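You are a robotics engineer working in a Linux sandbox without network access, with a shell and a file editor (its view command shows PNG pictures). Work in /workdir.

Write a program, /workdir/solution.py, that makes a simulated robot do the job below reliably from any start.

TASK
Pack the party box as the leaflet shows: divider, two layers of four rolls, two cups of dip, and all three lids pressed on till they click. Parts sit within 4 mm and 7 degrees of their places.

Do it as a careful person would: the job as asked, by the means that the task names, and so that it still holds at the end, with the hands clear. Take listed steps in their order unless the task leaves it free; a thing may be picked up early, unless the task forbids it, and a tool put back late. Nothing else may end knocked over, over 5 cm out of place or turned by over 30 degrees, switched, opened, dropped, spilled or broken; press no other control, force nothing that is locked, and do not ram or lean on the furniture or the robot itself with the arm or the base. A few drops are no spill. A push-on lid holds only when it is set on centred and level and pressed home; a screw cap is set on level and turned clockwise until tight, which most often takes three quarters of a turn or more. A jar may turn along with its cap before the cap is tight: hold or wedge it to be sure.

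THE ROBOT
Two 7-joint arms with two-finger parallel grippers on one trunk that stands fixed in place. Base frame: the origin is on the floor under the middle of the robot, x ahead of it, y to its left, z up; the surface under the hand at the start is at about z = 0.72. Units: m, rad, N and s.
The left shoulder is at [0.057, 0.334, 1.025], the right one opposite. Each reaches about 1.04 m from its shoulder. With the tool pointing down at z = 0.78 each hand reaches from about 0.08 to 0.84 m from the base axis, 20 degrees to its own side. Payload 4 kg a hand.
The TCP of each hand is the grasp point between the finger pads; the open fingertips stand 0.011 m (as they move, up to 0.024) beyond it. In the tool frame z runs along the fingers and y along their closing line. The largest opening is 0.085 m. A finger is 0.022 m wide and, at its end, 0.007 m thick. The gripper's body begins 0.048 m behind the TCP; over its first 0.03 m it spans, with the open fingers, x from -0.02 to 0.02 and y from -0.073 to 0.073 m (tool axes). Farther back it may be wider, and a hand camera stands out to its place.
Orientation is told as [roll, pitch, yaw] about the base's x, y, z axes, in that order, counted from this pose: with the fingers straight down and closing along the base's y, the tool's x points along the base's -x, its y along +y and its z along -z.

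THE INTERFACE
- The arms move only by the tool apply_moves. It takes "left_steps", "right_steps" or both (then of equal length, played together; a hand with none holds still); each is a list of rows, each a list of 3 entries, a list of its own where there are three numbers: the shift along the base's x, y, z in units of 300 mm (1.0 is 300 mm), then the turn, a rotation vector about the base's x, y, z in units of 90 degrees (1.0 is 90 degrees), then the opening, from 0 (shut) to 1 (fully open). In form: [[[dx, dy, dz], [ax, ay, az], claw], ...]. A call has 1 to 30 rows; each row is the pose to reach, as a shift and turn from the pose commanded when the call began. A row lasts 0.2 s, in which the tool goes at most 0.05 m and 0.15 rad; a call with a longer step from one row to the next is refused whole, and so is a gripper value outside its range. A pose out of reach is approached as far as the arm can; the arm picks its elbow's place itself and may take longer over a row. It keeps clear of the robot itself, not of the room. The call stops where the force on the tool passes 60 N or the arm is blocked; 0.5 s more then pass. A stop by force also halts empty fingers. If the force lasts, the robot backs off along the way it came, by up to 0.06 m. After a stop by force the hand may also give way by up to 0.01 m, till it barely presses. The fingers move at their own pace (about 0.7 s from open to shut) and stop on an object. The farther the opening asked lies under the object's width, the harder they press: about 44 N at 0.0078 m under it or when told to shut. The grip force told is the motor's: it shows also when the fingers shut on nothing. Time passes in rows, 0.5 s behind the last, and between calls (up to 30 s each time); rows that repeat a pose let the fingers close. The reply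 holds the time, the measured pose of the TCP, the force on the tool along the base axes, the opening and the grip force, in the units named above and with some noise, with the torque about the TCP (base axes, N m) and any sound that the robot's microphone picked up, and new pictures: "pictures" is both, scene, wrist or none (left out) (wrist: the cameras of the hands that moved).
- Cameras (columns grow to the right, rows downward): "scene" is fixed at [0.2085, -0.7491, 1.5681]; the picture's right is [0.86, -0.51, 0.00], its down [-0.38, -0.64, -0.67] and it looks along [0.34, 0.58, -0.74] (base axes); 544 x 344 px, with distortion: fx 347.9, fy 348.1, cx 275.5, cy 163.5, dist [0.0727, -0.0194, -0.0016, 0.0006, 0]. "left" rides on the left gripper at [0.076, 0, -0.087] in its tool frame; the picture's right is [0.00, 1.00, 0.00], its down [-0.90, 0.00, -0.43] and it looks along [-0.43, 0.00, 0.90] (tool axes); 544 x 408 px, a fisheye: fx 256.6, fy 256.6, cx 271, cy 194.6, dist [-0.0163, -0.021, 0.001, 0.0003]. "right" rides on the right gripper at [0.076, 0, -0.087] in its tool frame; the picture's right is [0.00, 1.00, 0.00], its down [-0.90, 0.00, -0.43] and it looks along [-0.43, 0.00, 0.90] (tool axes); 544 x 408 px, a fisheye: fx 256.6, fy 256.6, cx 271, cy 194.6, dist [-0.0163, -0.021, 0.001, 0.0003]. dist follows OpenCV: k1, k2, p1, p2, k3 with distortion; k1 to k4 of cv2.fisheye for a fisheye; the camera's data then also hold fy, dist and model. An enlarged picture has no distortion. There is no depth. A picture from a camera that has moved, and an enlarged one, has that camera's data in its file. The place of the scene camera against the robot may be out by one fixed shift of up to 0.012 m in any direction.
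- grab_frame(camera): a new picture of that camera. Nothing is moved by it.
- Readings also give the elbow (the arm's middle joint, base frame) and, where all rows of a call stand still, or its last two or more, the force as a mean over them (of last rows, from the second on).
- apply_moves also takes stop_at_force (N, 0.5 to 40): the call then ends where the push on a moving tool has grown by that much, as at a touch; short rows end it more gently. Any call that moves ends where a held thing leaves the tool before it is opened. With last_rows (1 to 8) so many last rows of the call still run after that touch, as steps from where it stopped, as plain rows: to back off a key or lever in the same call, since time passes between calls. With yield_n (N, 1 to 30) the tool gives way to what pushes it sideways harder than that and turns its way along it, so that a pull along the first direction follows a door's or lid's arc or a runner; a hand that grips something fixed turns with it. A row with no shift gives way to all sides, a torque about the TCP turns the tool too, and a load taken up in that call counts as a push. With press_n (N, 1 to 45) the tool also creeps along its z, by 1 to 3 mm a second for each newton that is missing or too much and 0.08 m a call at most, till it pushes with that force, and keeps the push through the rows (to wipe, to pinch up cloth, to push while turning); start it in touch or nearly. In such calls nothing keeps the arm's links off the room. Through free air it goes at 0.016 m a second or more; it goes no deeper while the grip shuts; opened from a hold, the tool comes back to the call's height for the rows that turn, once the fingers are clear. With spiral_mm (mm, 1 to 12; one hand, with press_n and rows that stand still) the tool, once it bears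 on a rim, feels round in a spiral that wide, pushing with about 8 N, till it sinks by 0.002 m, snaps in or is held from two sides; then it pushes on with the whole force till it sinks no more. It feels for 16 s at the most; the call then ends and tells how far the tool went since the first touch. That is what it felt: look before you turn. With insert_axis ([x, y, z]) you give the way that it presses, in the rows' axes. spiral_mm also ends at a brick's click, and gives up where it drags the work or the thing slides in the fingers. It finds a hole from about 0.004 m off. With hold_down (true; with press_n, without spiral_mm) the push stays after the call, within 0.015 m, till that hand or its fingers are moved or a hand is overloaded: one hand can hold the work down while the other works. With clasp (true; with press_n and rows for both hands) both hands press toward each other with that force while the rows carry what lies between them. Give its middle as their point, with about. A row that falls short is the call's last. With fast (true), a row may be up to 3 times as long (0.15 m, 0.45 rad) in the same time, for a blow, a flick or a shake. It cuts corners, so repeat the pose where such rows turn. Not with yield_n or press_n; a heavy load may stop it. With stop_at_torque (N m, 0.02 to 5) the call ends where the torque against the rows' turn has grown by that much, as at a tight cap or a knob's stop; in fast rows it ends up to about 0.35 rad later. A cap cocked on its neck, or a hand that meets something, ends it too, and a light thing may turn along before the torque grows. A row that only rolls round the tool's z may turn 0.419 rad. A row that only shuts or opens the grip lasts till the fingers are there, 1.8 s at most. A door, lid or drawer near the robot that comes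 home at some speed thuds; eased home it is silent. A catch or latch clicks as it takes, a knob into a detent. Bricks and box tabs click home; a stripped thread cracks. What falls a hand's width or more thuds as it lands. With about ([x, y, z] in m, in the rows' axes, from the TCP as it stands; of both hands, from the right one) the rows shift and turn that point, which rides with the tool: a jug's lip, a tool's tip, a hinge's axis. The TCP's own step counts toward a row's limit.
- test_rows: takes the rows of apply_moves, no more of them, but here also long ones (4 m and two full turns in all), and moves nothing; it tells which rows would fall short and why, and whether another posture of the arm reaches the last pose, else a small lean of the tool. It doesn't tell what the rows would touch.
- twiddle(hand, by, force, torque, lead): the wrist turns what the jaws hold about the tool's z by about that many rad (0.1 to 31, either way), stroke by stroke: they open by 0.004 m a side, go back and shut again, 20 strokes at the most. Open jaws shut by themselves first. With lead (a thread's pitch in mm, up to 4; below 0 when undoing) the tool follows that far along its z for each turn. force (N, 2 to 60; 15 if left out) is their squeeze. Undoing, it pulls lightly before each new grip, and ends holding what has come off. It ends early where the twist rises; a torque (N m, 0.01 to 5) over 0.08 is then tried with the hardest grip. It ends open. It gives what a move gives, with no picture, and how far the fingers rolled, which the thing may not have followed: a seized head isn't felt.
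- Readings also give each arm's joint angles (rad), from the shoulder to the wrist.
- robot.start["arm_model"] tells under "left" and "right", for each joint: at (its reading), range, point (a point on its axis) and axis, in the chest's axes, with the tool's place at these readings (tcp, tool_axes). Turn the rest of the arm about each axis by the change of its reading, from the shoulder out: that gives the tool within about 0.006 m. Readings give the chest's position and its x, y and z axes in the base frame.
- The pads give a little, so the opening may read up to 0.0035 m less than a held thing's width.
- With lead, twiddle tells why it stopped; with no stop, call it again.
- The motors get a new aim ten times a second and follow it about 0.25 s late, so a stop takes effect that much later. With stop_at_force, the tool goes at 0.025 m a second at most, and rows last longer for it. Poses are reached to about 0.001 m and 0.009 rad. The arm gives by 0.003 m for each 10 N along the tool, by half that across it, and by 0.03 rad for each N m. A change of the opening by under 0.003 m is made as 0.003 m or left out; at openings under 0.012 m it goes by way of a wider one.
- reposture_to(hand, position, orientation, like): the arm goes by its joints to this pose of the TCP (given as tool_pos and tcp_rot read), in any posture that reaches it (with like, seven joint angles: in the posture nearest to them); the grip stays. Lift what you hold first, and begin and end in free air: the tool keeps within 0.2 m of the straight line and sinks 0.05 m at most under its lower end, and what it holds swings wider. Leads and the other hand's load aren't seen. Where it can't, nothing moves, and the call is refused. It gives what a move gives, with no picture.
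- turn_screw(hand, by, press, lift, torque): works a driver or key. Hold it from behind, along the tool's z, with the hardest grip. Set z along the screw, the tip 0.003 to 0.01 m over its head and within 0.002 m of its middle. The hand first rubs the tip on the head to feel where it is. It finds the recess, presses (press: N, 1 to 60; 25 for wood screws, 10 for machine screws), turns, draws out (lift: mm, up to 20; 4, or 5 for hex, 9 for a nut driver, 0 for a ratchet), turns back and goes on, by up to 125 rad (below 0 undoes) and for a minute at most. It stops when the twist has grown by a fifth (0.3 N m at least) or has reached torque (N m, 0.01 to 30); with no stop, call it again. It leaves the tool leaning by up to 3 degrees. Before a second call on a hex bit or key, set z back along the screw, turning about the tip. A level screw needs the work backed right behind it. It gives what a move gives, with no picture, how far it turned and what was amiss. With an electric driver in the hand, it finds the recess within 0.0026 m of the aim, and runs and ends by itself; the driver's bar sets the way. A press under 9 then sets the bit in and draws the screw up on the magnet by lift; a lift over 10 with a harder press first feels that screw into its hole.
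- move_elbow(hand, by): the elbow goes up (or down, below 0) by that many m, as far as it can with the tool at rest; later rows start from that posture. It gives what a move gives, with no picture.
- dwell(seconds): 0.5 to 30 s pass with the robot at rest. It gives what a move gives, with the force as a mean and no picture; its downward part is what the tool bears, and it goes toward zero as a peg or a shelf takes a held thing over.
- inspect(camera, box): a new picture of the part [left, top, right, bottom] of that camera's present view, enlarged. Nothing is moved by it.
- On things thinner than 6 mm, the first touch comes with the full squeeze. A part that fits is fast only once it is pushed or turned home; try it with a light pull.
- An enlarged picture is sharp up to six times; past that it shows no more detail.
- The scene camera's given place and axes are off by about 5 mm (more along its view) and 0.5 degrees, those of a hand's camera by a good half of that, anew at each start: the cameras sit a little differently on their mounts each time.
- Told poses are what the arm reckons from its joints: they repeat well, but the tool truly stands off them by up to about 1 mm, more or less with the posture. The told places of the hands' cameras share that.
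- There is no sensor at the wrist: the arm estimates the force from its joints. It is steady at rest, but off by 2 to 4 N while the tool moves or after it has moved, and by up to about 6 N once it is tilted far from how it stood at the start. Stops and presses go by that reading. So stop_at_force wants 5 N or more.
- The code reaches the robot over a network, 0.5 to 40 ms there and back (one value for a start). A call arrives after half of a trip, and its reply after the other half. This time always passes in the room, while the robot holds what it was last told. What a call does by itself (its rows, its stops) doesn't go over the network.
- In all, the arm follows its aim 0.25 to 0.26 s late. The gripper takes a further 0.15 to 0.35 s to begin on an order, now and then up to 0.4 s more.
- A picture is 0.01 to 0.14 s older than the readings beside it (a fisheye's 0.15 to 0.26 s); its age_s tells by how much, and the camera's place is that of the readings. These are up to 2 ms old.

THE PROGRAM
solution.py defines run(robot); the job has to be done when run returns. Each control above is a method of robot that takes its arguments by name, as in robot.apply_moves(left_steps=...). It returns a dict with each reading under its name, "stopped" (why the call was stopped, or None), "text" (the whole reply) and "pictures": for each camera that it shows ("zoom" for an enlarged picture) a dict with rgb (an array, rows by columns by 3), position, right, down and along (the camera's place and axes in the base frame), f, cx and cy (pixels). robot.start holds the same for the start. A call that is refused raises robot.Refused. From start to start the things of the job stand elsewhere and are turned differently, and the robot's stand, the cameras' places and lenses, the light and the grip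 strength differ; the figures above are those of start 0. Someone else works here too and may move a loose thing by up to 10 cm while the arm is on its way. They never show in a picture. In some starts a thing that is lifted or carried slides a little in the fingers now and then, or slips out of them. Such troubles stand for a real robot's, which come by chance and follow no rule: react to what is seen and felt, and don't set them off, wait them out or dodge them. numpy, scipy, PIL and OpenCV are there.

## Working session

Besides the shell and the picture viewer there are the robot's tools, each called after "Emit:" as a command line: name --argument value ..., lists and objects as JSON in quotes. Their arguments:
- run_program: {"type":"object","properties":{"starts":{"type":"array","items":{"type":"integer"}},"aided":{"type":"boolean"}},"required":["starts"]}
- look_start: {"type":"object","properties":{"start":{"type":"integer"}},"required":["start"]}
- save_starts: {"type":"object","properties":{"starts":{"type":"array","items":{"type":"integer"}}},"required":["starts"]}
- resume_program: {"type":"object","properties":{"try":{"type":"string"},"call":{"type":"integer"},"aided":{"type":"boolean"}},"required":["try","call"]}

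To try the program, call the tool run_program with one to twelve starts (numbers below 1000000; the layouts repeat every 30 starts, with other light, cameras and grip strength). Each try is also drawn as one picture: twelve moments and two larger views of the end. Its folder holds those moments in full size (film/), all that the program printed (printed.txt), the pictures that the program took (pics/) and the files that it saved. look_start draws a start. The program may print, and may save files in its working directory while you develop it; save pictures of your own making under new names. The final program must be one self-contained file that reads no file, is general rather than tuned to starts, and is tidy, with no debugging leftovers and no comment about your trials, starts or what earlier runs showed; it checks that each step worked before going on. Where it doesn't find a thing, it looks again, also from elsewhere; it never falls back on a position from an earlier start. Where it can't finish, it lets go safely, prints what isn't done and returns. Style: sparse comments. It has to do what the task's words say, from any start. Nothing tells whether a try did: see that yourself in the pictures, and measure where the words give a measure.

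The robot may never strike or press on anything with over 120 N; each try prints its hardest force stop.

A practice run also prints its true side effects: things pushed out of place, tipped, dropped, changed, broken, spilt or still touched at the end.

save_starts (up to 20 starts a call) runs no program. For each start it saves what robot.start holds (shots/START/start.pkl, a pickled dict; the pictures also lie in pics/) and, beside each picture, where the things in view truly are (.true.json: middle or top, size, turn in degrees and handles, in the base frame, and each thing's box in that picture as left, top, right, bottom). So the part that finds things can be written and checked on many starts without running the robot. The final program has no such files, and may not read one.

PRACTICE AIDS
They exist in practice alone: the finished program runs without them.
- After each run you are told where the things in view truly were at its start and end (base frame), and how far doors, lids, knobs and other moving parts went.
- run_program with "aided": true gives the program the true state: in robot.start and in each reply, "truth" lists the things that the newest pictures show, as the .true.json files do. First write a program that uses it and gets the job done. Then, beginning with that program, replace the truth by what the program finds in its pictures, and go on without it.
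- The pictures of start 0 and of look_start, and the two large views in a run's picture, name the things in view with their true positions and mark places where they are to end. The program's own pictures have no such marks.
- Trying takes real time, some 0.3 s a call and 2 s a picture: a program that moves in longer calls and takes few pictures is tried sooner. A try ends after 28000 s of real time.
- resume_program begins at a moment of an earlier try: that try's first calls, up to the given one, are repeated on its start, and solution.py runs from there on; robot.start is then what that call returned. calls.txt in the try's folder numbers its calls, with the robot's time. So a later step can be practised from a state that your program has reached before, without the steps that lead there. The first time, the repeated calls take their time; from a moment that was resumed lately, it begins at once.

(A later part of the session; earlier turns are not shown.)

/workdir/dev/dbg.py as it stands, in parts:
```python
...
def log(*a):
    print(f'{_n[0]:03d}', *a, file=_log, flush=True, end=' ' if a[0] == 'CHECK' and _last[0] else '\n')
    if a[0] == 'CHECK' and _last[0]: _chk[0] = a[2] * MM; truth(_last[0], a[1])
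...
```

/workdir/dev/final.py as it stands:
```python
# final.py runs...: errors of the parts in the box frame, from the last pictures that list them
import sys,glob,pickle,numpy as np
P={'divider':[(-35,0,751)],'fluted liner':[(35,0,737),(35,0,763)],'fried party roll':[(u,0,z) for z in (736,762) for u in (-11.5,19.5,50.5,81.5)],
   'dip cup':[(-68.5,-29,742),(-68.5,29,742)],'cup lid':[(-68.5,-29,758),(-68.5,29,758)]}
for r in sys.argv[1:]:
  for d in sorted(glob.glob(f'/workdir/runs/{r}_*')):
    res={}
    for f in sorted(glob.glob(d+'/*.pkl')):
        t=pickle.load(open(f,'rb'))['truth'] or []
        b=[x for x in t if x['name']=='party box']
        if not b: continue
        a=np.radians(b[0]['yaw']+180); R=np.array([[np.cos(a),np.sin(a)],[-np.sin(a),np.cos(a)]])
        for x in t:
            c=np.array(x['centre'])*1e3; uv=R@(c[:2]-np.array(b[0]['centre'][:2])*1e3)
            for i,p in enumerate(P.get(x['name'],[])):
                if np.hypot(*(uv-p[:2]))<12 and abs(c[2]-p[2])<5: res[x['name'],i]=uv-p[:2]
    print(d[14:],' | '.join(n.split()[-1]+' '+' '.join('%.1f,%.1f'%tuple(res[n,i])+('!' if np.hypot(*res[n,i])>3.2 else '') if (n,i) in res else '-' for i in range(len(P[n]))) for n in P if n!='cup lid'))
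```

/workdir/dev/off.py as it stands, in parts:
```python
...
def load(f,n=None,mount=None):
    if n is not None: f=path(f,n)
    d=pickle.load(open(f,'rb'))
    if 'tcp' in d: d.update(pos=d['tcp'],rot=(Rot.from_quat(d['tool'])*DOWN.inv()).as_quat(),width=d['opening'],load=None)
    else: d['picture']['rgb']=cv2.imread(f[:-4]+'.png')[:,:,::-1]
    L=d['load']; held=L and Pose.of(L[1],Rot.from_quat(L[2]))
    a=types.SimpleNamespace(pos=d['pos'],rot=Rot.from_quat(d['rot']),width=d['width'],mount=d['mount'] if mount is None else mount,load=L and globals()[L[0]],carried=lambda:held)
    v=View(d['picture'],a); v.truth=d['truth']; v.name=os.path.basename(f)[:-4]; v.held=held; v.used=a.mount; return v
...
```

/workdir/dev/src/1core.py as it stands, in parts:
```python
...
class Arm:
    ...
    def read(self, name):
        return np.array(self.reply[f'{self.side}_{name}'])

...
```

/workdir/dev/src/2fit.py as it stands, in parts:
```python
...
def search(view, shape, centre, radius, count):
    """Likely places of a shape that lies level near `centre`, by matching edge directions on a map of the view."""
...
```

Emit:
run_program --starts '[81,86,88,93,94,95,96,97]' --aided true

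```text
start 81: the program ran to its end; ended at 636 s after 479 calls; force stops 0; side effects: none; picture: runs/062_start81/film.png
truly, at the start (base frame, m): party box middle [0.457, -0.192, 0.751], turned -90.0 degrees; divider middle [0.405, -0.587, 0.751], turned -90.0 degrees; fluted liner middle [0.568, -0.395, 0.737], turned -90.0 degrees; fried party roll middle [0.56, 0.231, 0.734], turned 0.0 degrees; fried party roll middle [0.56, 0.176, 0.734], turned 0.0 degrees; fried party roll middle [0.56, 0.121, 0.734], turned 0.0 degrees; fried party roll middle [0.559, 0.066, 0.734], turned 0.0 degrees; fluted liner middle [0.568, -0.545, 0.737], turned -90.0 degrees; fried party roll middle [0.453, 0.232, 0.734], turned 0.0 degrees; fried party roll middle [0.453, 0.177, 0.734], turned 0.0 degrees; fried party roll middle [0.453, 0.122, 0.734], turned 0.0 degrees; fried party roll middle [0.452, 0.067, 0.734], turned 0.0 degrees; dip cup middle [0.361, 0.227, 0.742], turned -90.0 degrees; dip cup middle [0.361, 0.154, 0.742], turned -90.0 degrees; cup lid middle [0.36, 0.081, 0.728], turned -90.0 degrees; cup lid middle [0.36, 0.008, 0.728], turned -90.0 degrees
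truly, at the end (base frame, m): party box middle [0.458, -0.192, 0.751], turned -90.0 degrees; divider middle [0.458, -0.227, 0.751], turned -90.0 degrees; fluted liner middle [0.458, -0.156, 0.737], turned -90.0 degrees; fried party roll middle [0.458, -0.204, 0.762], turned -2.0 degrees; fried party roll middle [0.459, -0.112, 0.762], turned 0.0 degrees; fluted liner middle [0.461, -0.158, 0.763], turned -90.0 degrees; fried party roll middle [0.46, -0.142, 0.762], turned 0.0 degrees; fried party roll middle [0.459, -0.172, 0.762], turned 0.0 degrees; dip cup middle [0.361, 0.227, 0.742], turned -90.0 degrees; dip cup middle [0.361, 0.154, 0.742], turned -90.0 degrees; cup lid middle [0.36, 0.081, 0.728], turned -90.0 degrees; cup lid middle [0.36, 0.008, 0.728], turned -90.0 degrees; party box lid middle [0.405, -0.437, 0.737], turned -90.0 degrees
The box is packed and all three lids clicked.

start 86: the program ran to its end; ended at 480 s after 361 calls; force stops 0; side effects: none; picture: runs/062_start86/film.png
truly, at the start (base frame, m): party box middle [0.535, -0.28, 0.751], turned -90.0 degrees; divider middle [0.455, -0.687, 0.751], turned -90.0 degrees; fluted liner middle [0.618, -0.495, 0.737], turned -90.0 degrees; fried party roll middle [0.617, 0.125, 0.734], turned 0.0 degrees; fried party roll middle [0.617, 0.07, 0.734], turned 0.0 degrees; fried party roll middle [0.617, 0.015, 0.734], turned 0.0 degrees; fried party roll middle [0.617, -0.04, 0.734], turned 0.0 degrees; fluted liner middle [0.618, -0.645, 0.737], turned -90.0 degrees; fried party roll middle [0.51, 0.125, 0.734], turned 0.0 degrees; fried party roll middle [0.51, 0.07, 0.734], turned 0.0 degrees; fried party roll middle [0.51, 0.015, 0.734], turned 0.0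 degrees; fried party roll middle [0.51, -0.04, 0.734], turned 0.0 degrees; dip cup middle [0.418, 0.119, 0.742], turned -90.0 degrees; dip cup middle [0.418, 0.046, 0.742], turned -90.0 degrees; cup lid middle [0.418, -0.027, 0.728], turned -90.0 degrees; cup lid middle [0.418, -0.1, 0.728], turned -90.0 degrees
truly, at the end (base frame, m): party box middle [0.536, -0.28, 0.751], turned -90.0 degrees; divider middle [0.537, -0.315, 0.751], turned -90.0 degrees; fluted liner middle [0.537, -0.245, 0.737], turned -90.0 degrees; fried party roll middle [0.537, -0.292, 0.762], turned 1.0 degrees; fried party roll middle [0.536, -0.231, 0.762], turned 0.0 degrees; fried party roll middle [0.536, -0.294, 0.736], turned 0.0 degrees; fried party roll middle [0.536, -0.23, 0.736], turned 0.0 degrees; fluted liner middle [0.536, -0.245, 0.763], turned -90.0 degrees; fried party roll middle [0.536, -0.2, 0.762], turned 0.0 degrees; fried party roll middle [0.534, -0.26, 0.762], turned 0.0 degrees; fried party roll middle [0.536, -0.197, 0.736], turned 0.0 degrees; fried party roll middle [0.536, -0.26, 0.736], turned -1.0 degrees; dip cup middle [0.418, 0.119, 0.742], turned -90.0 degrees; dip cup middle [0.418, 0.046, 0.742], turned -90.0 degrees; cup lid middle [0.418, -0.027, 0.728], turned -90.0 degrees; cup lid middle [0.418, -0.1, 0.728], turned -90.0 degrees
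The box is packed and all three lids clicked.

start 88: the program ran to its end; ended at 515 s after 387 calls; force stops 0; side effects: none; picture: runs/062_start88/film.png
truly, at the start (base frame, m): party box middle [0.535, -0.18, 0.751], turned -90.0 degrees; divider middle [0.461, -0.575, 0.751], turned -88.0 degrees; fluted liner middle [0.617, -0.377, 0.737], turned -88.0 degrees; fried party roll middle [0.614, 0.235, 0.734], turned 1.0 degrees; fried party roll middle [0.615, 0.18, 0.734], turned 1.0 degrees; fried party roll middle [0.615, 0.125, 0.734], turned 1.0 degrees; fried party roll middle [0.616, 0.07, 0.734], turned 1.0 degrees; fluted liner middle [0.622, -0.527, 0.737], turned -88.0 degrees; fried party roll middle [0.507, 0.234, 0.734], turned 1.0 degrees; fried party roll middle [0.508, 0.179, 0.734], turned 1.0 degrees; fried party roll middle [0.508, 0.124, 0.734], turned 1.0 degrees; fried party roll middle [0.509, 0.069, 0.734], turned 1.0 degrees; dip cup middle [0.415, 0.226, 0.742], turned -89.0 degrees; dip cup middle [0.416, 0.153, 0.742], turned -89.0 degrees; cup lid middle [0.417, 0.08, 0.728], turned -89.0 degrees; cup lid middle [0.418, 0.007, 0.728], turned -89.0 degrees
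truly, at the end (base frame, m): party box middle [0.536, -0.18, 0.751], turned -90.0 degrees; divider middle [0.537, -0.215, 0.751], turned -90.0 degrees; fluted liner middle [0.536, -0.145, 0.763], turned -90.0 degrees; fried party roll middle [0.537, -0.192, 0.762], turned 1.0 degrees; fried party roll middle [0.536, -0.13, 0.762], turned -1.0 degrees; fried party roll middle [0.537, -0.16, 0.762], turned -1.0 degrees; fluted liner middle [0.538, -0.147, 0.737], turned -90.0 degrees; fried party roll middle [0.536, -0.1, 0.762], turned 0.0 degrees; dip cup middle [0.415, 0.226, 0.742], turned -89.0 degrees; dip cup middle [0.416, 0.153, 0.742], turned -89.0 degrees; cup lid middle [0.417, 0.08, 0.728], turned -89.0 degrees; cup lid middle [0.418, 0.007, 0.728], turned -89.0 degrees; party box lid middle [0.455, -0.425, 0.737], turned -88.0 degrees
The box is packed and all three lids clicked.

start 93: the program ran to its end; ended at 517 s after 386 calls; force stops 0; side effects: none; picture: runs/062_start93/film.png
truly, at the start (base frame, m): party box middle [0.385, -0.13, 0.751], turned -90.0 degrees; divider middle [0.307, -0.529, 0.751], turned -88.0 degrees; fluted liner middle [0.464, -0.332, 0.737], turned -88.0 degrees; fried party roll middle [0.458, 0.274, 0.734], turned 1.0 degrees; fried party roll middle [0.459, 0.219, 0.734], turned 1.0 degrees; fried party roll middle [0.46, 0.164, 0.734], turned 1.0 degrees; fried party roll middle [0.461, 0.109, 0.734], turned 1.0 degrees; fluted liner middle [0.468, -0.482, 0.737], turned -88.0 degrees; fried party roll middle [0.351, 0.273, 0.734], turned 1.0 degrees; fried party roll middle [0.352, 0.218, 0.734], turned 1.0 degrees; fried party roll middle [0.353, 0.163, 0.734], turned 1.0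 degrees; fried party roll middle [0.354, 0.108, 0.734], turned 1.0 degrees; dip cup middle [0.259, 0.266, 0.742], turned -89.0 degrees; dip cup middle [0.26, 0.193, 0.742], turned -89.0 degrees; cup lid middle [0.261, 0.12, 0.728], turned -89.0 degrees; cup lid middle [0.262, 0.047, 0.728], turned -89.0 degrees
truly, at the end (base frame, m): party box middle [0.387, -0.131, 0.751], turned -90.0 degrees; divider middle [0.387, -0.166, 0.751], turned -90.0 degrees; fluted liner middle [0.387, -0.096, 0.763], turned -90.0 degrees; fried party roll middle [0.386, -0.142, 0.762], turned 0.0 degrees; fried party roll middle [0.387, -0.082, 0.762], turned 0.0 degrees; fluted liner middle [0.387, -0.096, 0.737], turned -90.0 degrees; fried party roll middle [0.387, -0.051, 0.762], turned 0.0 degrees; fried party roll middle [0.388, -0.112, 0.762], turned -1.0 degrees; dip cup middle [0.259, 0.266, 0.742], turned -89.0 degrees; dip cup middle [0.26, 0.193, 0.742], turned -89.0 degrees; cup lid middle [0.261, 0.12, 0.728], turned -89.0 degrees; cup lid middle [0.262, 0.047, 0.728], turned -89.0 degrees; party box lid middle [0.302, -0.379, 0.737], turned -88.0 degrees
The box is packed and all three lids clicked.

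start 94: the program ran to its end; ended at 495 s after 369 calls; force stops 0; side effects: none; picture: runs/062_start94/film.png
truly, at the start (base frame, m): party box middle [0.522, -0.181, 0.751], turned -94.0 degrees; divider middle [0.455, -0.587, 0.751], turned -90.0 degrees; fluted liner middle [0.618, -0.395, 0.737], turned -90.0 degrees; fried party roll middle [0.601, 0.216, 0.734], turned 2.0 degrees; fried party roll middle [0.603, 0.161, 0.734], turned 2.0 degrees; fried party roll middle [0.605, 0.106, 0.734], turned 2.0 degrees; fried party roll middle [0.607, 0.051, 0.734], turned 2.0 degrees; fluted liner middle [0.618, -0.545, 0.737], turned -90.0 degrees; fried party roll middle [0.494, 0.212, 0.734], turned 2.0 degrees; fried party roll middle [0.496, 0.157, 0.734], turned 2.0 degrees; fried party roll middle [0.498, 0.102, 0.734], turned 2.0 degrees; fried party roll middle [0.5, 0.047, 0.734], turned 2.0 degrees; dip cup middle [0.402, 0.203, 0.742], turned -88.0 degrees; dip cup middle [0.405, 0.13, 0.742], turned -88.0 degrees; cup lid middle [0.408, 0.057, 0.728], turned -88.0 degrees; cup lid middle [0.41, -0.016, 0.728], turned -88.0 degrees
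truly, at the end (base frame, m): party box middle [0.523, -0.181, 0.751], turned -94.0 degrees; divider middle [0.52, -0.216, 0.751], turned -94.0 degrees; fluted liner middle [0.526, -0.147, 0.763], turned -94.0 degrees; fried party roll middle [0.521, -0.192, 0.762], turned -4.0 degrees; fried party roll middle [0.527, -0.1, 0.762], turned -6.0 degrees; fried party roll middle [0.525, -0.132, 0.762], turned -4.0 degrees; fluted liner middle [0.525, -0.146, 0.737], turned -94.0 degrees; fried party roll middle [0.526, -0.163, 0.762], turned -4.0 degrees; dip cup middle [0.402, 0.203, 0.742], turned -88.0 degrees; dip cup middle [0.405, 0.13, 0.742], turned -88.0 degrees; cup lid middle [0.408, 0.057, 0.728], turned -88.0 degrees; cup lid middle [0.41, -0.016, 0.728], turned -88.0 degrees; party box lid middle [0.455, -0.437, 0.737], turned -90.0 degrees
The box is packed and all three lids clicked.

start 95: the program ran to its end; ended at 554 s after 417 calls; force stops 0; side effects: none; picture: runs/062_start95/film.png
truly, at the start (base frame, m): party box middle [0.425, -0.233, 0.751], turned -85.0 degrees; divider middle [0.355, -0.637, 0.751], turned -90.0 degrees; fluted liner middle [0.518, -0.445, 0.737], turned -90.0 degrees; fried party roll middle [0.52, 0.179, 0.734], turned 2.0 degrees; fried party roll middle [0.522, 0.124, 0.734], turned 2.0 degrees; fried party roll middle [0.524, 0.069, 0.734], turned 2.0 degrees; fried party roll middle [0.526, 0.014, 0.734], turned 2.0 degrees; fluted liner middle [0.518, -0.595, 0.737], turned -90.0 degrees; fried party roll middle [0.413, 0.175, 0.734], turned 2.0 degrees; fried party roll middle [0.415, 0.12, 0.734], turned 2.0 degrees; fried party roll middle [0.417, 0.065, 0.734], turned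 2.0 degrees; fried party roll middle [0.419, 0.01, 0.734], turned 2.0 degrees; dip cup middle [0.321, 0.166, 0.742], turned -88.0 degrees; dip cup middle [0.324, 0.093, 0.742], turned -88.0 degrees; cup lid middle [0.327, 0.02, 0.728], turned -88.0 degrees; cup lid middle [0.329, -0.053, 0.728], turned -88.0 degrees
truly, at the end (base frame, m): party box middle [0.426, -0.233, 0.751], turned -85.0 degrees; divider middle [0.429, -0.268, 0.751], turned -85.0 degrees; fluted liner middle [0.425, -0.201, 0.763], turned -85.0 degrees; fried party roll middle [0.428, -0.247, 0.762], turned 5.0 degrees; fried party roll middle [0.423, -0.184, 0.762], turned 5.0 degrees; fried party roll middle [0.426, -0.245, 0.736], turned 5.0 degrees; fried party roll middle [0.422, -0.184, 0.736], turned 5.0 degrees; fluted liner middle [0.423, -0.199, 0.737], turned -85.0 degrees; fried party roll middle [0.42, -0.154, 0.762], turned 5.0 degrees; fried party roll middle [0.427, -0.216, 0.762], turned 5.0 degrees; fried party roll middle [0.418, -0.153, 0.736], turned 5.0 degrees; fried party roll middle [0.426, -0.214, 0.736], turned 6.0 degrees; dip cup middle [0.321, 0.166, 0.742], turned -88.0 degrees; dip cup middle [0.324, 0.093, 0.742], turned -88.0 degrees; cup lid middle [0.327, 0.02, 0.728], turned -88.0 degrees; cup lid middle [0.329, -0.053, 0.728], turned -88.0 degrees
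The box is packed and all three lids clicked.

start 96: the program ran to its end; ended at 459 s after 345 calls; force stops 0; side effects: none; picture: runs/062_start96/film.png
truly, at the start (base frame, m): party box middle [0.483, -0.234, 0.751], turned -91.0 degrees; divider middle [0.41, -0.644, 0.751], turned -86.0 degrees; fluted liner middle [0.56, -0.441, 0.737], turned -86.0 degrees; fried party roll middle [0.56, 0.177, 0.734], turned 1.0 degrees; fried party roll middle [0.561, 0.122, 0.734], turned 1.0 degrees; fried party roll middle [0.562, 0.067, 0.734], turned 1.0 degrees; fried party roll middle [0.564, 0.012, 0.734], turned 1.0 degrees; fluted liner middle [0.57, -0.591, 0.737], turned -86.0 degrees; fried party roll middle [0.453, 0.174, 0.734], turned 1.0 degrees; fried party roll middle [0.454, 0.119, 0.734], turned 1.0 degrees; fried party roll middle [0.455, 0.064, 0.734], turned 1.0 degrees; fried party roll middle [0.457, 0.009, 0.734], turned 1.0 degrees; dip cup middle [0.361, 0.166, 0.742], turned -89.0 degrees; dip cup middle [0.363, 0.093, 0.742], turned -89.0 degrees; cup lid middle [0.364, 0.02, 0.728], turned -89.0 degrees; cup lid middle [0.366, -0.053, 0.728], turned -89.0 degrees
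truly, at the end (base frame, m): party box middle [0.484, -0.234, 0.751], turned -91.0 degrees; divider middle [0.483, -0.269, 0.751], turned -91.0 degrees; fluted liner middle [0.485, -0.199, 0.763], turned -91.0 degrees; fried party roll middle [0.484, -0.246, 0.762], turned -1.0 degrees; fried party roll middle [0.486, -0.215, 0.762], turned 1.0 degrees; fried party roll middle [0.486, -0.155, 0.762], turned 0.0 degrees; fried party roll middle [0.486, -0.184, 0.736], turned -1.0 degrees; fluted liner middle [0.485, -0.198, 0.737], turned -91.0 degrees; fried party roll middle [0.486, -0.184, 0.762], turned -1.0 degrees; fried party roll middle [0.486, -0.244, 0.736], turned -1.0 degrees; fried party roll middle [0.485, -0.154, 0.736], turned -1.0 degrees; fried party roll middle [0.485, -0.214, 0.736], turned 0.0 degrees; dip cup middle [0.361, 0.166, 0.742], turned -89.0 degrees; dip cup middle [0.363, 0.093, 0.742], turned -89.0 degrees; cup lid middle [0.364, 0.02, 0.728], turned -89.0 degrees; cup lid middle [0.366, -0.053, 0.728], turned -89.0 degrees
The box is packed and all three lids clicked.

start 97: the program ran to its end; ended at 587 s after 446 calls; force stops 0; side effects: none; picture: runs/062_start97/film.png
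truly, at the start (base frame, m): party box middle [0.517, -0.081, 0.751], turned -86.0 degrees; divider middle [0.455, -0.487, 0.751], turned -90.0 degrees; fluted liner middle [0.618, -0.295, 0.737], turned -90.0 degrees; fried party roll middle [0.621, 0.332, 0.734], turned 1.0 degrees; fried party roll middle [0.622, 0.277, 0.734], turned 1.0 degrees; fried party roll middle [0.623, 0.222, 0.734], turned 1.0 degrees; fried party roll middle [0.625, 0.167, 0.734], turned 1.0 degrees; fluted liner middle [0.618, -0.445, 0.737], turned -90.0 degrees; fried party roll middle [0.514, 0.33, 0.734], turned 1.0 degrees; fried party roll middle [0.515, 0.275, 0.734], turned 1.0 degrees; fried party roll middle [0.516, 0.22, 0.734], turned 1.0 degrees; fried party roll middle [0.518, 0.165, 0.734], turned 1.0 degrees; dip cup middle [0.422, 0.322, 0.742], turned -89.0 degrees; dip cup middle [0.424, 0.249, 0.742], turned -89.0 degrees; cup lid middle [0.425, 0.176, 0.728], turned -89.0 degrees; cup lid middle [0.427, 0.103, 0.728], turned -89.0 degrees
truly, at the end (base frame, m): party box middle [0.518, -0.082, 0.751], turned -85.0 degrees; divider middle [0.521, -0.116, 0.751], turned -85.0 degrees; fried party roll middle [0.52, -0.093, 0.762], turned 5.0 degrees; fried party roll middle [0.515, -0.033, 0.762], turned 5.0 degrees; fluted liner middle [0.515, -0.047, 0.763], turned -85.0 degrees; fried party roll middle [0.512, -0.002, 0.762], turned 5.0 degrees; fried party roll middle [0.516, -0.062, 0.762], turned 5.0 degrees; dip cup middle [0.422, 0.322, 0.742], turned -89.0 degrees; dip cup middle [0.424, 0.249, 0.742], turned -89.0 degrees; cup lid middle [0.425, 0.176, 0.728], turned -89.0 degrees; cup lid middle [0.427, 0.103, 0.728], turned -89.0 degrees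; party box lid middle [0.455, -0.337, 0.737], turned -90.0 degrees
The box is packed and all three lids clicked.
```

```bash
cd /workdir; for d in runs/062_*; do echo "### $d"; grep -E "EVEN|nudge|went" $d/log.txt | cut -c1-190; done; python dev/final.py 062
```

```text
### runs/062_start81
044 EVEN [1.  0.9] 0.88 (array([1.7, 2. ]), np.float64(1.0)) (array([1.1, 1. ]), np.float64(1.0)) (array([2.6, 1.4]), np.float64(1.0)) (array([3. , 0.8]), np.float64(1.0))
045   nudge [-6.  -0.4] touch -1.9 False [ 1.  -0.8  1.7]
045    went [-5.3 -0.1 -0.4] [ 0.3 -0.8  1.2]
046 EVEN [1.  1.1] 0.84 (array([1.7, 2. ]), np.float64(1.0)) (array([1.1, 1. ]), np.float64(1.0)) (array([2.7, 1.2]), np.float64(1.0)) (array([3. , 0.8]), np.float64(1.0))
047   nudge [-6.  -0.3] touch -2.7 False [ 2.4 -0.3  4.1]
047    went [-6.5 -0.2 -0.2] [ 0.5 -3.3  3.7]
048 EVEN [1.  0.8] 0.82 (array([1.7, 2. ]), np.float64(1.0)) (array([1.1, 1. ]), np.float64(1.0)) (array([2.6, 1.2]), np.float64(1.0)) (array([3. , 0.9]), np.float64(1.0))
049   nudge [-6.  -0.5] touch -2.8 False [1.1 0.3 4.5]
049    went [-6.3  0.1  0. ] [ 0.7 -1.2  5. ]
050 EVEN [1.1 1. ] 0.78 (array([1.6, 1.8]), np.float64(1.0)) (array([1.1, 0.9]), np.float64(1.0)) (array([2.5, 1.1]), np.float64(1.0)) (array([-0.4,  0.9]), np.float64(1.0))
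072 EVEN [ 0.9 -0.2] 0.84 (array([3. , 2.1]), np.float64(1.0)) (array([1.9, 0.7]), np.float64(1.0)) (array([1.1, 2.1]), np.float64(1.0)) (array([0.5, 2.4]), np.float64(1.0))
073   nudge [-6.1 -2.2] touch -1.6 False [ 0.9 -1.6  0.7]
073    went [-5.8 -1.5 -0.4] [-1.8 -0.3  0.8]
074 EVEN [ 0.3 -1.4] 0.93 (array([2.4, 1. ]), np.float64(1.0)) (array([ 1.3, -0.2]), np.float64(1.0)) (array([0.6, 1.2]), np.float64(1.0)) (array([-0.1,  1.4]), np.float64(1.0))
075   nudge [-5.8 -1.7] touch -2.4 False [ 1.  -1.9  1.1]
075    went [-6.2 -1.1  0.1] [-1.9 -0.8  2.9]
076 EVEN [-0.6 -2.3] 0.95 (array([1.5, 0.1]), np.float64(1.0)) (array([ 0.4, -1.2]), np.float64(1.0)) (array([-0.2,  0.3]), np.float64(1.0)) (array([-0.9,  0.4]), np.float64(1.0))
077   nudge [-1.8 -1.3] touch -1.7 False [ 0.1 -1.6  1.2]
077    went [-1.2 -1.9 -0.8] [-1.   0.2  1.2]
078 EVEN [-0.6 -2.3] 0.92 (array([1.4, 0.1]), np.float64(1.0)) (array([ 0.4, -1.2]), np.float64(1.0)) (array([-0.4,  0.2]), np.float64(1.0)) (array([-1. ,  0.5]), np.float64(1.0))
079   nudge [-1.7 -1.2] touch -2.5 False [-0.2 -3.6  1.3]
079    went [-1.8 -0.6 -0.5] [-2.4  1.   1.6]
080 EVEN [-0.7 -2.4] 0.93 (array([1.4, 0.1]), np.float64(1.0)) (array([ 0.4, -1.2]), np.float64(1.0)) (array([-0.3,  0.2]), np.float64(1.0)) (array([-1.1,  0.4]), np.float64(1.0))
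081   nudge [-1.7 -1.3] touch -3.0 False [-0.8 -1.5  2.3]
081    went [-1.4 -0.1 -0.1] [-0.9  2.2  3.2]
082 EVEN [-0.7 -2.4] 0.94 (array([1.4, 0. ]), np.float64(1.0)) (array([ 0.4, -1.3]), np.float64(1.0)) (array([-0.3,  0.3]), np.float64(1.0)) (array([-0.9,  0.4]), np.float64(1.0))
### runs/062_start86
044 EVEN [ 0.  -0.6] 0.91 (array([ 0.5, -0. ]), np.float64(1.0)) (array([-0.3,  0.3]), np.float64(1.0)) (array([-1.8,  1. ]), np.float64(1.0)) (array([1.9, 0.1]), np.float64(1.0))
066 EVEN [-0.2 -0. ] 0.92 (array([0.4, 2.2]), np.float64(1.0)) (array([-0.8,  0.2]), np.float64(1.0)) (array([ 0.3, -0.1]), np.float64(1.0)) (array([-1.4,  0.4]), np.float64(1.0))
### runs/062_start88
044 EVEN [-0.8  0.3] 0.94 (array([-1.2,  0.9]), np.float64(1.0)) (array([-0.6,  0.8]), np.float64(1.0)) (array([1. , 2.5]), np.float64(1.0)) (array([-1.1,  0.9]), np.float64(1.0))
045   nudge [-1.4 -2.3] touch -2.3 False [-0.8 -0.3  2.6]
045    went [-0.9 -1.8 -0.3] [0.9 1.9 2.3]
046 EVEN [-1.7 -1. ] 0.94 (array([-2.1, -0.6]), np.float64(1.0)) (array([-1.6, -0.6]), np.float64(1.0)) (array([-0.,  1.]), np.float64(1.0)) (array([-2.1, -0.5]), np.float64(1.0))
068 EVEN [0.1 0.1] 0.98 (array([-0.5, -3.5]), np.float64(1.0)) (array([-0.3,  1. ]), np.float64(1.0)) (array([ 0.3, -0.6]), np.float64(1.0)) (array([-1.4,  0. ]), np.float64(1.0))
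069   nudge [0.6 3.5] touch -1.8 False [2.3 0.7 0.7]
069    went [ 0.9  3.3 -0.6] [ 0.9 -0.7  2.6]
070 EVEN [0.1 0.1] 0.98 (array([ 0.6, -0. ]), np.float64(1.0)) (array([-0.3,  1.1]), np.float64(1.0)) (array([ 0.3, -0.5]), np.float64(1.0)) (array([-1.3,  0.1]), np.float64(1.0))
### runs/062_start93
044 EVEN [ 1.1 -0.3] 0.89 (array([ 2.8, -3.3]), np.float64(1.0)) (array([2.2, 1.3]), np.float64(1.0)) (array([ 3. , -1.5]), np.float64(1.0)) (array([ 3.7, -0.1]), np.float64(1.0))
045   nudge [-5.7  3.1] touch -2.1 False [0.9 1.4 2.1]
045    went [-5.4  2.7 -0.1] [ 2.5 -1.2  2. ]
046 EVEN [-0.1  0.2] 0.86 (array([-1.6, -0.6]), np.float64(1.0)) (array([1. , 1.7]), np.float64(1.0)) (array([ 1.9, -1. ]), np.float64(1.0)) (array([2.5, 0.5]), np.float64(1.0))
068 EVEN [-0.5  0. ] 0.87 (array([-0.5, -1. ]), np.float64(1.0)) (array([-1. ,  0.4]), np.float64(1.0)) (array([0.3, 1.1]), np.float64(1.0)) (array([-1.2,  0.7]), np.float64(1.0))
### runs/062_start94
046 EVEN [0.4 0.5] 0.89 (array([0.7, 3.5]), np.float64(1.0)) (array([ 0.1, -0.2]), np.float64(1.0)) (array([-1.3,  0.2]), np.float64(1.0)) (array([-1.2,  0.2]), np.float64(1.0))
047   nudge [-0.5 -3.3] touch -2.5 False [-0.2  1.3  2.1]
047    went [-0.2 -2.7  0.2] [1.  0.8 2. ]
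048 EVEN [0.4 0.3] 0.87 (array([0.4, 0.3]), np.float64(1.0)) (array([ 0.1, -0.2]), np.float64(1.0)) (array([-1.5,  0.2]), np.float64(1.0)) (array([-1.2,  0.2]), np.float64(1.0))
070 EVEN [-0.2 -0.2] 0.98 (array([-0.5, -1.2]), np.float64(1.0)) (array([-0.5,  2. ]), np.float64(1.0)) (array([0.7, 1.9]), np.float64(1.0)) (array([0.4, 2.3]), np.float64(1.0))
### runs/062_start95
049 EVEN [-0.   0.7] 0.85 (array([ 0.5, -1.1]), np.float64(1.0)) (array([-0.1, -0.1]), np.float64(1.0)) (array([0.2, 1.6]), np.float64(1.0)) (array([-0.5,  1.1]), np.float64(1.0))
065   nudge [ 7.1 -4.3] touch -2.4 False [-0.2  0.5  2.4]
065    went [ 7.1 -3.9  0. ] [-0.5 -0.4  0.1]
075 EVEN [-2.2 -1.1] 0.91 (array([-1.6, -1.8]), np.float64(1.0)) (array([0.1, 0.9]), np.float64(1.0)) (array([-2.7,  1.6]), np.float64(1.0)) (array([0. , 0.8]), np.float64(1.0))
076   nudge [ 1.6 -2.1] touch -2.1 False [ 0.7 -0.6  2.8]
076    went [ 1.2 -1.7 -0.1] [-0.4 -0.5  2.3]
077 EVEN [-2.2 -1.4] 0.97 (array([-1.6, -2.1]), np.float64(1.0)) (array([0.1, 0.7]), np.float64(1.0)) (array([-1.7,  0.5]), np.float64(1.0)) (array([0. , 0.5]), np.float64(1.0))
078   nudge [-1.2 -1.4] touch -2.3 False [-0.6  0.2  2.6]
078    went [-1.4 -1.2 -0.2] [0.6 1.6 2.6]
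079 EVEN [-2.1 -1.4] 0.92 (array([-1.5, -2. ]), np.float64(1.0)) (array([-0.6, -0.5]), np.float64(1.0)) (array([-1.7,  0.3]), np.float64(1.0)) (array([0.2, 0.6]), np.float64(1.0))
080   nudge [-1.2 -1.3] touch -2.1 False [-0.2 -0.3  2.4]
080    went [-1.9 -1.  -0.3] [1.1 0.7 1.6]
081 EVEN [-2.1 -1.4] 0.89 (array([-1.6, -2. ]), np.float64(1.0)) (array([-0.7, -0.3]), np.float64(1.0)) (array([-1.7,  0.4]), np.float64(1.0)) (array([-1. , -0.3]), np.float64(1.0))
### runs/062_start96
044 EVEN [0.8 0.3] 0.89 (array([ 0.6, -0.3]), np.float64(1.0)) (array([ 0.2, -0.2]), np.float64(1.0)) (array([ 1.5, -1. ]), np.float64(1.0)) (array([3.4, 0.8]), np.float64(1.0))
045   nudge [-6.5 -0.7] touch -1.9 False [2.6 0.9 2.9]
045    went [-6.6 -0.4 -0.4] [ 0.  -1.8  4.5]
046 EVEN [0.7 0.4] 0.87 (array([ 0.5, -0.2]), np.float64(1.0)) (array([ 0.1, -0.1]), np.float64(1.0)) (array([ 1.5, -0.9]), np.float64(1.0)) (array([-0.5,  0.8]), np.float64(1.0))
068 EVEN [-0.4  0.3] 0.84 (array([-0.2, -0.5]), np.float64(1.0)) (array([-0. , -0.3]), np.float64(1.0)) (array([0.2, 0.9]), np.float64(1.0)) (array([-1.5, -0.6]), np.float64(1.0))
### runs/062_start97
046 EVEN [ 0.7 -0.4] 0.93 (array([1.1, 1.5]), np.float64(1.0)) (array([-0. , -0.1]), np.float64(1.0)) (array([3.1, 1.3]), np.float64(0.96)) (array([ 3. , -1.6]), np.float64(1.0))
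047   nudge [-6.1  1.4] touch -2.0 False [ 0.1 -1.1  0.9]
047    went [-5.8  0.7 -0.1] [-1.9 -1.4  2.4]
048 EVEN [ 0.8 -0.3] 0.87 (array([1.3, 1.3]), np.float64(1.0)) (array([0., 0.]), np.float64(1.0)) (array([3.2, 1.4]), np.float64(1.0)) (array([ 2.9, -1.3]), np.float64(1.0))
049   nudge [-6.3 -1.6] touch -1.9 False [-0.7 -0.7  1.6]
049    went [-5.8 -1.8 -0.5] [-1.8  0.3  1.5]
050 EVEN [ 0.8 -0.3] 0.93 (array([1.1, 1.6]), np.float64(1.0)) (array([-0.1,  0.3]), np.float64(0.94)) (array([-1.3,  1.6]), np.float64(0.94)) (array([ 2.9, -1.4]), np.float64(1.0))
051   nudge [-6.   1.3] touch -2.5 False [-0.7 -1.5  2.4]
051    went [-5.2  1.2  0.3] [-1.  -1.7  2.5]
052 EVEN [0.7 0.4] 0.92 (array([1. , 2.3]), np.float64(1.0)) (array([0. , 0.8]), np.float64(0.96)) (array([-1.2,  2.1]), np.float64(0.96)) (array([ 2.9, -0.4]), np.float64(1.0))
074 EVEN [0.3 0.5] 0.9 (array([-1.5, -1.5]), np.float64(1.0)) (array([-0.9, -0.3]), np.float64(1.0)) (array([0.3, 0.3]), np.float64(1.0)) (array([-0.6,  0. ]), np.float64(1.0))
075   nudge [1.7 1.7] touch -2.3 False [-0.6 -2.4  1.7]
075    went [ 1.3  2.1 -0.2] [-1.  -0.   1.6]
076 EVEN [0.3 0.5] 0.84 (array([0.3, 0.9]), np.float64(1.0)) (array([-0.9, -0.1]), np.float64(0.96)) (array([0.2, 0.1]), np.float64(1.0)) (array([-0.6,  0.2]), np.float64(0.96))
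062_start81 divider 0.0,-0.0 | liner 1.0,0.0 -1.0,-3.0 | roll 2.5,-0.0 0.5,1.0 0.5,0.0 -1.5,0.0 -0.5,-0.0 0.5,-1.0 -0.5,-2.0 -1.5,-1.0 | cup - -
062_start86 divider 0.0,-1.0 | liner 0.0,-1.0 0.0,0.0 | roll -2.5,-0.0 0.5,0.0 -0.5,0.0 1.5,0.0 -0.5,-1.0 0.5,2.0 -1.5,0.0 -1.5,0.0 | cup - -
062_start88 divider 0.0,-1.0 | liner -2.0,-2.0 0.0,0.0 | roll -0.5,-0.0 -2.5,-1.0 -2.5,-1.0 -2.5,-1.0 -0.5,-1.0 0.5,-1.0 -0.5,0.0 -1.5,0.0 | cup - -
062_start93 divider 0.0,-0.0 | liner 0.0,0.0 0.0,0.0 | roll 1.5,-2.0 -1.5,-1.0 0.5,1.0 2.5,0.0 0.5,1.0 -0.5,-1.0 -1.5,0.0 -1.5,0.0 | cup - -
062_start94 divider -0.1,0.6 | liner 0.1,0.4 -0.9,-0.6 | roll -1.5,0.1 -0.4,-0.7 -0.3,-0.5 -1.3,-0.4 0.4,1.2 -1.3,-1.7 -1.5,1.4 -0.4,1.7 | cup - -
062_start95 divider -0.1,0.1 | liner -0.9,0.0 -3.0,-1.8! | roll -0.5,1.0 -0.6,-1.7 -1.3,-0.3 -1.1,1.0 -2.6,-0.8 -2.7,-2.5! -1.4,-1.3 -2.3,-0.9 | cup - -
062_start96 divider -0.0,0.4 | liner 1.0,-0.4 0.0,-0.4 | roll 1.5,-2.2 0.5,-0.7 -0.5,-1.1 -1.5,0.4 -0.5,-0.2 -0.5,-1.7 -0.5,-1.1 -2.5,-0.6 | cup - -
062_start97 divider 0.9,-0.0 | liner 1.1,-0.1 0.1,-0.1 | roll -1.5,1.1 0.7,1.2 -0.3,-0.4 2.7,-1.3 0.4,-1.0 0.6,0.2 -1.4,-1.3 -1.3,-1.0 | cup - -
```

```bash
cd /workdir; cat > /tmp/bias.py <<'E'
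import glob,re,sys,numpy as np,collections
D=collections.defaultdict(list)
for d in sorted(glob.glob('runs/0[56]*_start*')):
    n=int(d[5:8])
    if n<50: continue
    try: L=open(d+'/log.txt').read().splitlines()
    except: continue
    E=collections.defaultdict(list)
    for l in L:
        m=re.search(r'CHECK (\w+) \[(.*?)\].*true (.*)',l)
        if not m: continue
        p=np.array(m[2].split(),float)
        T=[np.array(t.split()[:3],float) for t in re.findall(r'\((.*?)\)',m[3])]
        dz={'roll':0,'liner':-13,'divider':-27}.get(m[1])
        if dz is None: continue
        T=[t for t in T if abs(t[2]-p[2]-dz)<4 and np.hypot(*(t-p)[:2])<4]
        if T: E[m[1],int(T[0][2]>-30)].append((p-T[0])[:2])
    for k in E: D[k].append(np.mean(E[k],0))
for k in sorted(D):
    a=np.array(D[k]); print(k,len(a),np.round(a.mean(0),2),np.round(a.std(0),2))
E
python /tmp/bias.py; python - <<'E'
import pickle,glob
f=sorted(glob.glob('/workdir/runs/062_start95/*.pkl'))[-1]
print(f); print([t for t in pickle.load(open(f,'rb'))['truth'] if 'box' in t['name'] or 'liner' in t['name']])
E
```

```text
('divider', 0) 80 [-0.49  0.5 ] [0.4  0.49]
('liner', 0) 72 [0.18 0.12] [0.41 0.51]
('liner', 1) 69 [0.08 0.21] [0.37 0.48]
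('roll', 0) 72 [0.52 0.5 ] [0.3  0.37]
('roll', 1) 69 [0.44 0.48] [0.31 0.35]
/workdir/runs/062_start95/081r_examine.pkl
[{'name': 'party box', 'centre': [0.426, -0.233, 0.751], 'size': [0.205, 0.125, 0.062], 'yaw': -85.0, 'tilt': 0, 'foot_top_z': [0.72, 0.782]}, {'name': 'fluted liner', 'centre': [0.425, -0.201, 0.763], 'size': [0.127, 0.114, 0.026], 'yaw': -85.0, 'tilt': 0, 'foot_top_z': [0.75, 0.776]}, {'name': 'fluted liner', 'centre': [0.423, -0.199, 0.737], 'size': [0.127, 0.114, 0.026], 'yaw': -85.0, 'tilt': 0, 'foot_top_z': [0.724, 0.75]}]
```

```bash
cd /workdir; cat dev/src/2fit.py; cat dev/off.py
```

```text
# An outline has a row for each edge point: place, outward and lengthwise direction, and kind.
# The kind is the width of a bright line, or one of these:
FADES, EITHER = 0.0, -1.0

def line(a, b, outward, width=0.0, step=3 * MM):
    a, b = np.array(a, float), np.array(b, float)
    t = np.linspace(0, 1, max(int(np.linalg.norm(b - a) / step) + 2, 5))[:, None]
    return np.c_[a + t * (b - a), np.tile(np.r_[outward, unit(b - a), width], (len(t), 1))]


def rectangle(length, breadth, z, width=0.0, corner=8 * MM):
    a, b = length / 2, breadth / 2
    sides = [line((corner - a, s * b, z), (a - corner, s * b, z), s * Y, width) for s in (-1, 1)]
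    return np.vstack(sides + [line((s * a, corner - b, z), (s * a, b - corner, z), s * X, width) for s in (-1, 1)])


def circle(radius, z, width=0.0, count=72):
    out = np.array([heading(a) for a in np.arange(count) * 2 * np.pi / count])
    return np.c_[radius * out + z * Z, out, np.cross(Z, out), np.full(count, width)]


def bound(rings, eye, pick):
    """The outermost or innermost of several (radius, height) rings, as seen from the eye."""
    circles = np.array([circle(radius, z) for radius, z in rings])
    spans = [(radius * eye[2] - z * (circles[0, :, 3:6] @ eye)) / (eye[2] - z) for radius, z in rings]
    return circles[pick(spans, axis=0), np.arange(circles.shape[1])]


def block(size, eye, step=3 * MM):
    """The silhouette of a block, as seen from the eye."""
    half = np.array(size) / 2
    centre, edges = -half[2] * Z, []
    for i, along in enumerate(np.eye(3)):
        for signs in ((1, 1), (1, -1), (-1, 1), (-1, -1)):
            corner = np.insert(signs, i, 0)
            if (corner * (eye - centre) > half).sum() == 1:
                middle, run = centre + corner * half, along * max(half[i] - 2 * MM, 0.2 * MM)
                outward = unit(np.cross(along, middle - eye))
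                outward *= np.sign(outward @ (middle - centre))
                edges.append(line(middle - run, middle + run, outward, step=min(step, np.linalg.norm(run) / 7)))
    return np.vstack(edges)


def trace(view, image, points, outward, along, widths, reach):
    """How far out each edge is found from where it is expected, and how strong it is."""
    pixel = view.pixel(points)
    d, reach = pixel / 3, max(reach, 1.2 * pixel)
    margin = max(widths.max(), 0) / 2 + 4 * pixel
    offsets = np.arange(-int((reach + margin) / d), int((reach + margin) / d) + 1) * d
    spread = np.linspace(-1.2 * MM, 1.2 * MM, 5)
    grid = (points[:, None, None] + outward[:, None, None] * offsets[:, None, None]
            + along[:, None, None] * spread[:, None])
    slope = gaussian_filter1d(view.sample(image, grid).mean(2), 2.0, axis=1, order=1) * 3
    near = slope[:, np.abs(offsets) <= reach]
    slope[(widths == EITHER) & (near.max(1) > -near.min(1))] *= -1
    n, k = np.arange(len(points))[:, None], np.arange(len(offsets))
    half = np.where(widths > 0, np.maximum(np.round(widths / 2 / d), 3), 0).astype(int)[:, None]
    falls = np.maximum(-slope[n, np.clip(k + half, 0, k[-1])], 0)
    rises = np.maximum(slope[n, np.clip(k - half, 0, k[-1])], 0)
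    strength = np.where(half > 0, np.sqrt(rises * falls), falls) * (np.abs(offsets) <= reach)
    best = strength.argmax(1)[:, None]

    def peak(curve, near):
        window = np.clip(near + np.arange(-2, 3), 1, k[-1] - 1)
        i = np.take_along_axis(window, curve[n, window].argmax(1)[:, None], 1)
        a, b, c = curve[n, i - 1], curve[n, i], curve[n, i + 1]
        return (offsets[i] + d * np.clip((a - c) / np.minimum(2 * (a - 2 * b + c), -1e-9), -1, 1))[:, 0]

    outer = peak(-slope, best + half)
    return np.where(widths > 0, (outer + peak(slope, best - half)) / 2, outer), strength[n, best][:, 0]


def fit(views, shape, pose, free='xya', reaches=(4, 2, 1.2, 0.8), mount=None):
    """Moves an outline onto the edges in the views; a given camera mount is refined in place with it.

    `free` names what may change, in the thing's own axes: x, y, z, a (yaw), r (roll), p (pitch).
    The pose tells what share of the edges is shown, and as its score what share of those was met.
    """
    first, index = pose, [i for i, name in enumerate('xyzrpa') if name in free]
    images = [shape.tone(view.rgb) for view in views]

    def posed(x):
        change = np.zeros(6)
        change[index] = x[:len(index)]
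        shift, turn = turned(pose.yaw).apply(change.reshape(2, 3))
        if mount is not None:
            mount[:] = x[len(index):]
            for view in views:
                view.mount(mount)
        return Pose(pose.at + shift, pose.yaw + turn[2], pose.lean + level(turn, 0))

    for reach in reaches:
        found, expected, total = [], 0, 0
        for view, image in zip(views, images):
            edges = shape.outline(pose.local(view.eye))
            total += len(edges)
            edges = edges[view.sees(pose(edges[:, :3]))]
            expected += len(edges)
            if len(edges) < 8:
                continue
            points, outward, along = pose(edges[:, :3]), pose.rot.apply(edges[:, 3:6]), pose.rot.apply(edges[:, 6:9])
            offset, strength = trace(view, image, points, outward, along, edges[:, 9], reach * MM)
            points = points + outward * offset[:, None]
            uv = view.project(points)
            normal = (view.project(points + along * MM) - uv)[:, ::-1] * (1, -1)
            normal /= ((view.project(points + outward * MM) - uv) * normal).sum(1, keepdims=True) + 1e-9
            normal /= shape.slack + shape.blur * view.pixel(points) / MM
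            keep = strength > shape.contrast
            found.append((view, edges[keep, :3], uv[keep], normal[keep]))
        if sum(len(f[1]) for f in found) < 12:
            return pose.moved(0)

        def misses(x):
            trial = posed(x)
            gaps = [((view.project(trial(p)) - uv) * normal).sum(1) for view, p, uv, normal in found]
            return np.concatenate(gaps + [0.08 * (x - start) / MM])

        start = np.r_[np.zeros(len(index)), mount if mount is not None else []]
        result = least_squares(misses, start, loss='cauchy', f_scale=max(0.5, reach / 3), x_scale=MM, max_nfev=25)
        pose = posed(result.x)
    pose.misses = result.fun[:-len(start)]
    pose.score, pose.shown = (np.abs(pose.misses) < shape.near).sum() / expected, expected / total
    if shape.stand_in and pose.score < 0.8:
        return max(pose, fit(views, shape.stand_in, first, free, reaches), key=lambda pose: pose.score)
    return pose


def search(view, shape, centre, radius, count):
    """Likely places of a shape that lies level near `centre`, by matching edge directions on a map of the view."""
    step = 1.5 * MM
    n = cv2.getOptimalDFTSize(int(2 * (radius + shape.size) / step))
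    ticks = (np.arange(n) - n // 2) * step
    edges = shape.outline(10 * Z)
    plane = edges[:, 2].max()
    edges = edges[edges[:, 2] > plane - 2 * MM]
    grid = centre + np.stack([*np.meshgrid(ticks, ticks, indexing='ij'), np.full((n, n), plane)], -1)
    image = view.sample(shape.tone(view.rgb), grid).astype(np.float32)
    gx, gy = np.gradient(cv2.GaussianBlur(image, None, 0.7))
    field = (gx + 1j * gy) ** 2 / (gx ** 2 + gy ** 2 + shape.faint ** 2) * view.sees(grid)
    spectrum = fft2((gaussian_filter(field.real, 1.0) + 1j * gaussian_filter(field.imag, 1.0)).astype(np.complex64))
    yaws = np.arange(0, np.pi, 2.5 * DEG) if 'a' in shape.free else [0.0]
    maps = []
    for yaw in yaws:
        place, outward = ((edges[:, i] + 1j * edges[:, i + 1]) * np.exp(1j * yaw) for i in (0, 3))
        kernel = np.zeros((n, n), np.complex64)
        np.add.at(kernel, tuple(np.round(a / step).astype(int) for a in (place.real, place.imag)), outward ** 2)
        maps.append(ifft2(spectrum * np.conj(fft2(kernel))).real / len(edges))
    match, which = np.max(maps, 0), np.argmax(maps, 0)
    match[np.linalg.norm(grid - centre, axis=-1) > radius] = 0
    peaks = np.argwhere((match == maximum_filter(match, 9)) & (match > 0.12))
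    peaks = sorted(map(tuple, peaks), key=lambda at: -match[at])[:count]
    return [Pose(grid[at] - plane * Z, yaws[which[at]]) for at in peaks]


def detect(view, shape, centre, radius, count=10, guesses=()):
    """All such things near `centre`, the best fit first. Large ones also show their height."""
    free = shape.free + 'z' * (shape.size > 0.08)
    guesses = [*guesses, *search(view, shape, centre, radius, count)]
    found = [fit([view], shape, guess, free, (4, 2, 1.2)) for guess in guesses]
    kept = []
    for pose in sorted(found, key=lambda pose: -pose.merit):
        alone = all(apart(pose.at, other.at) > shape.spacing for other in kept)
        if alone and abs(pose.at[2] - centre[2]) < 15 * MM and shape.is_at(view, pose):
            kept.append(pose)
    return kept


def confirmed(view, shape, pose):
    """Whether the thing is there. A middling fit may be a partial match, so it has to be the best one around."""
    if not shape.is_at(view, pose):
        return False
    rivals = [pose] if pose.score > 0.9 else detect(view, shape, pose.at, 0.11, 6, [pose])
    return any(apart(other.at, pose.at) < 4 * MM for other in rivals)
import pickle,glob,types,os,sys,time
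src=''.join(open(f).read() for f in sorted(glob.glob('/workdir/dev/src/[1-4]*.py')))
exec(compile(src,'src','exec'),globals())
np.set_printoptions(suppress=True, linewidth=200)
Pose.__repr__ = lambda p: f'[{p.at[0]*1e3:.2f} {p.at[1]*1e3:.2f} {p.at[2]*1e3:.2f} a{p.yaw/DEG:.2f}' + (f' l{p.lean[0]/DEG:.1f},{p.lean[1]/DEG:.1f}' if p.tilt else '') + f' s{p.score:.2f}]'
def log(*a): pass
def path(run,n): return glob.glob(f'/workdir/runs/{run:03d}_*/{n:03d}[lr]*.pkl')[0]
def load(f,n=None,mount=None):
    if n is not None: f=path(f,n)
    d=pickle.load(open(f,'rb'))
    if 'tcp' in d: d.update(pos=d['tcp'],rot=(Rot.from_quat(d['tool'])*DOWN.inv()).as_quat(),width=d['opening'],load=None)
    else: d['picture']['rgb']=cv2.imread(f[:-4]+'.png')[:,:,::-1]
    L=d['load']; held=L and Pose.of(L[1],Rot.from_quat(L[2]))
    a=types.SimpleNamespace(pos=d['pos'],rot=Rot.from_quat(d['rot']),width=d['width'],mount=d['mount'] if mount is None else mount,load=L and globals()[L[0]],carried=lambda:held)
    v=View(d['picture'],a); v.truth=d['truth']; v.name=os.path.basename(f)[:-4]; v.held=held; v.used=a.mount; return v
def things(v, name): return [t for t in v.truth if name in t['name']]
def draw(v,shape,pose,sc=1,im=None):
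    if im is None: im=cv2.resize(v.picture['rgb'][:,:,::-1],None,fx=sc,fy=sc,interpolation=cv2.INTER_CUBIC)
    e=shape.outline(pose.local(v.eye)); p=pose(e[:,:3]); ok=v.sees(p)
    for (a,b),k in zip((v.project(p)+0.5)*sc-0.5,ok):
        if abs(a)+abs(b)<1e4: cv2.circle(im,(int(a*8),int(b*8)),7,(0,255,0) if k else (255,0,255),-1,cv2.LINE_AA,3)
    return im
def sheet(ims,cols=3,out='/workdir/pics/m.png',sc=1):
    ims=[cv2.resize(i,None,fx=sc,fy=sc,interpolation=cv2.INTER_AREA) for i in ims]
    H=max(i.shape[0] for i in ims);W=max(i.shape[1] for i in ims)
    ims=[np.pad(i,((0,H-i.shape[0]),(0,W-i.shape[1]),(0,0))) for i in ims]
    while len(ims)%cols: ims.append(ims[0]*0)
    cv2.imwrite(out,np.vstack([np.hstack(ims[i:i+cols]) for i in range(0,len(ims),cols)]))
```

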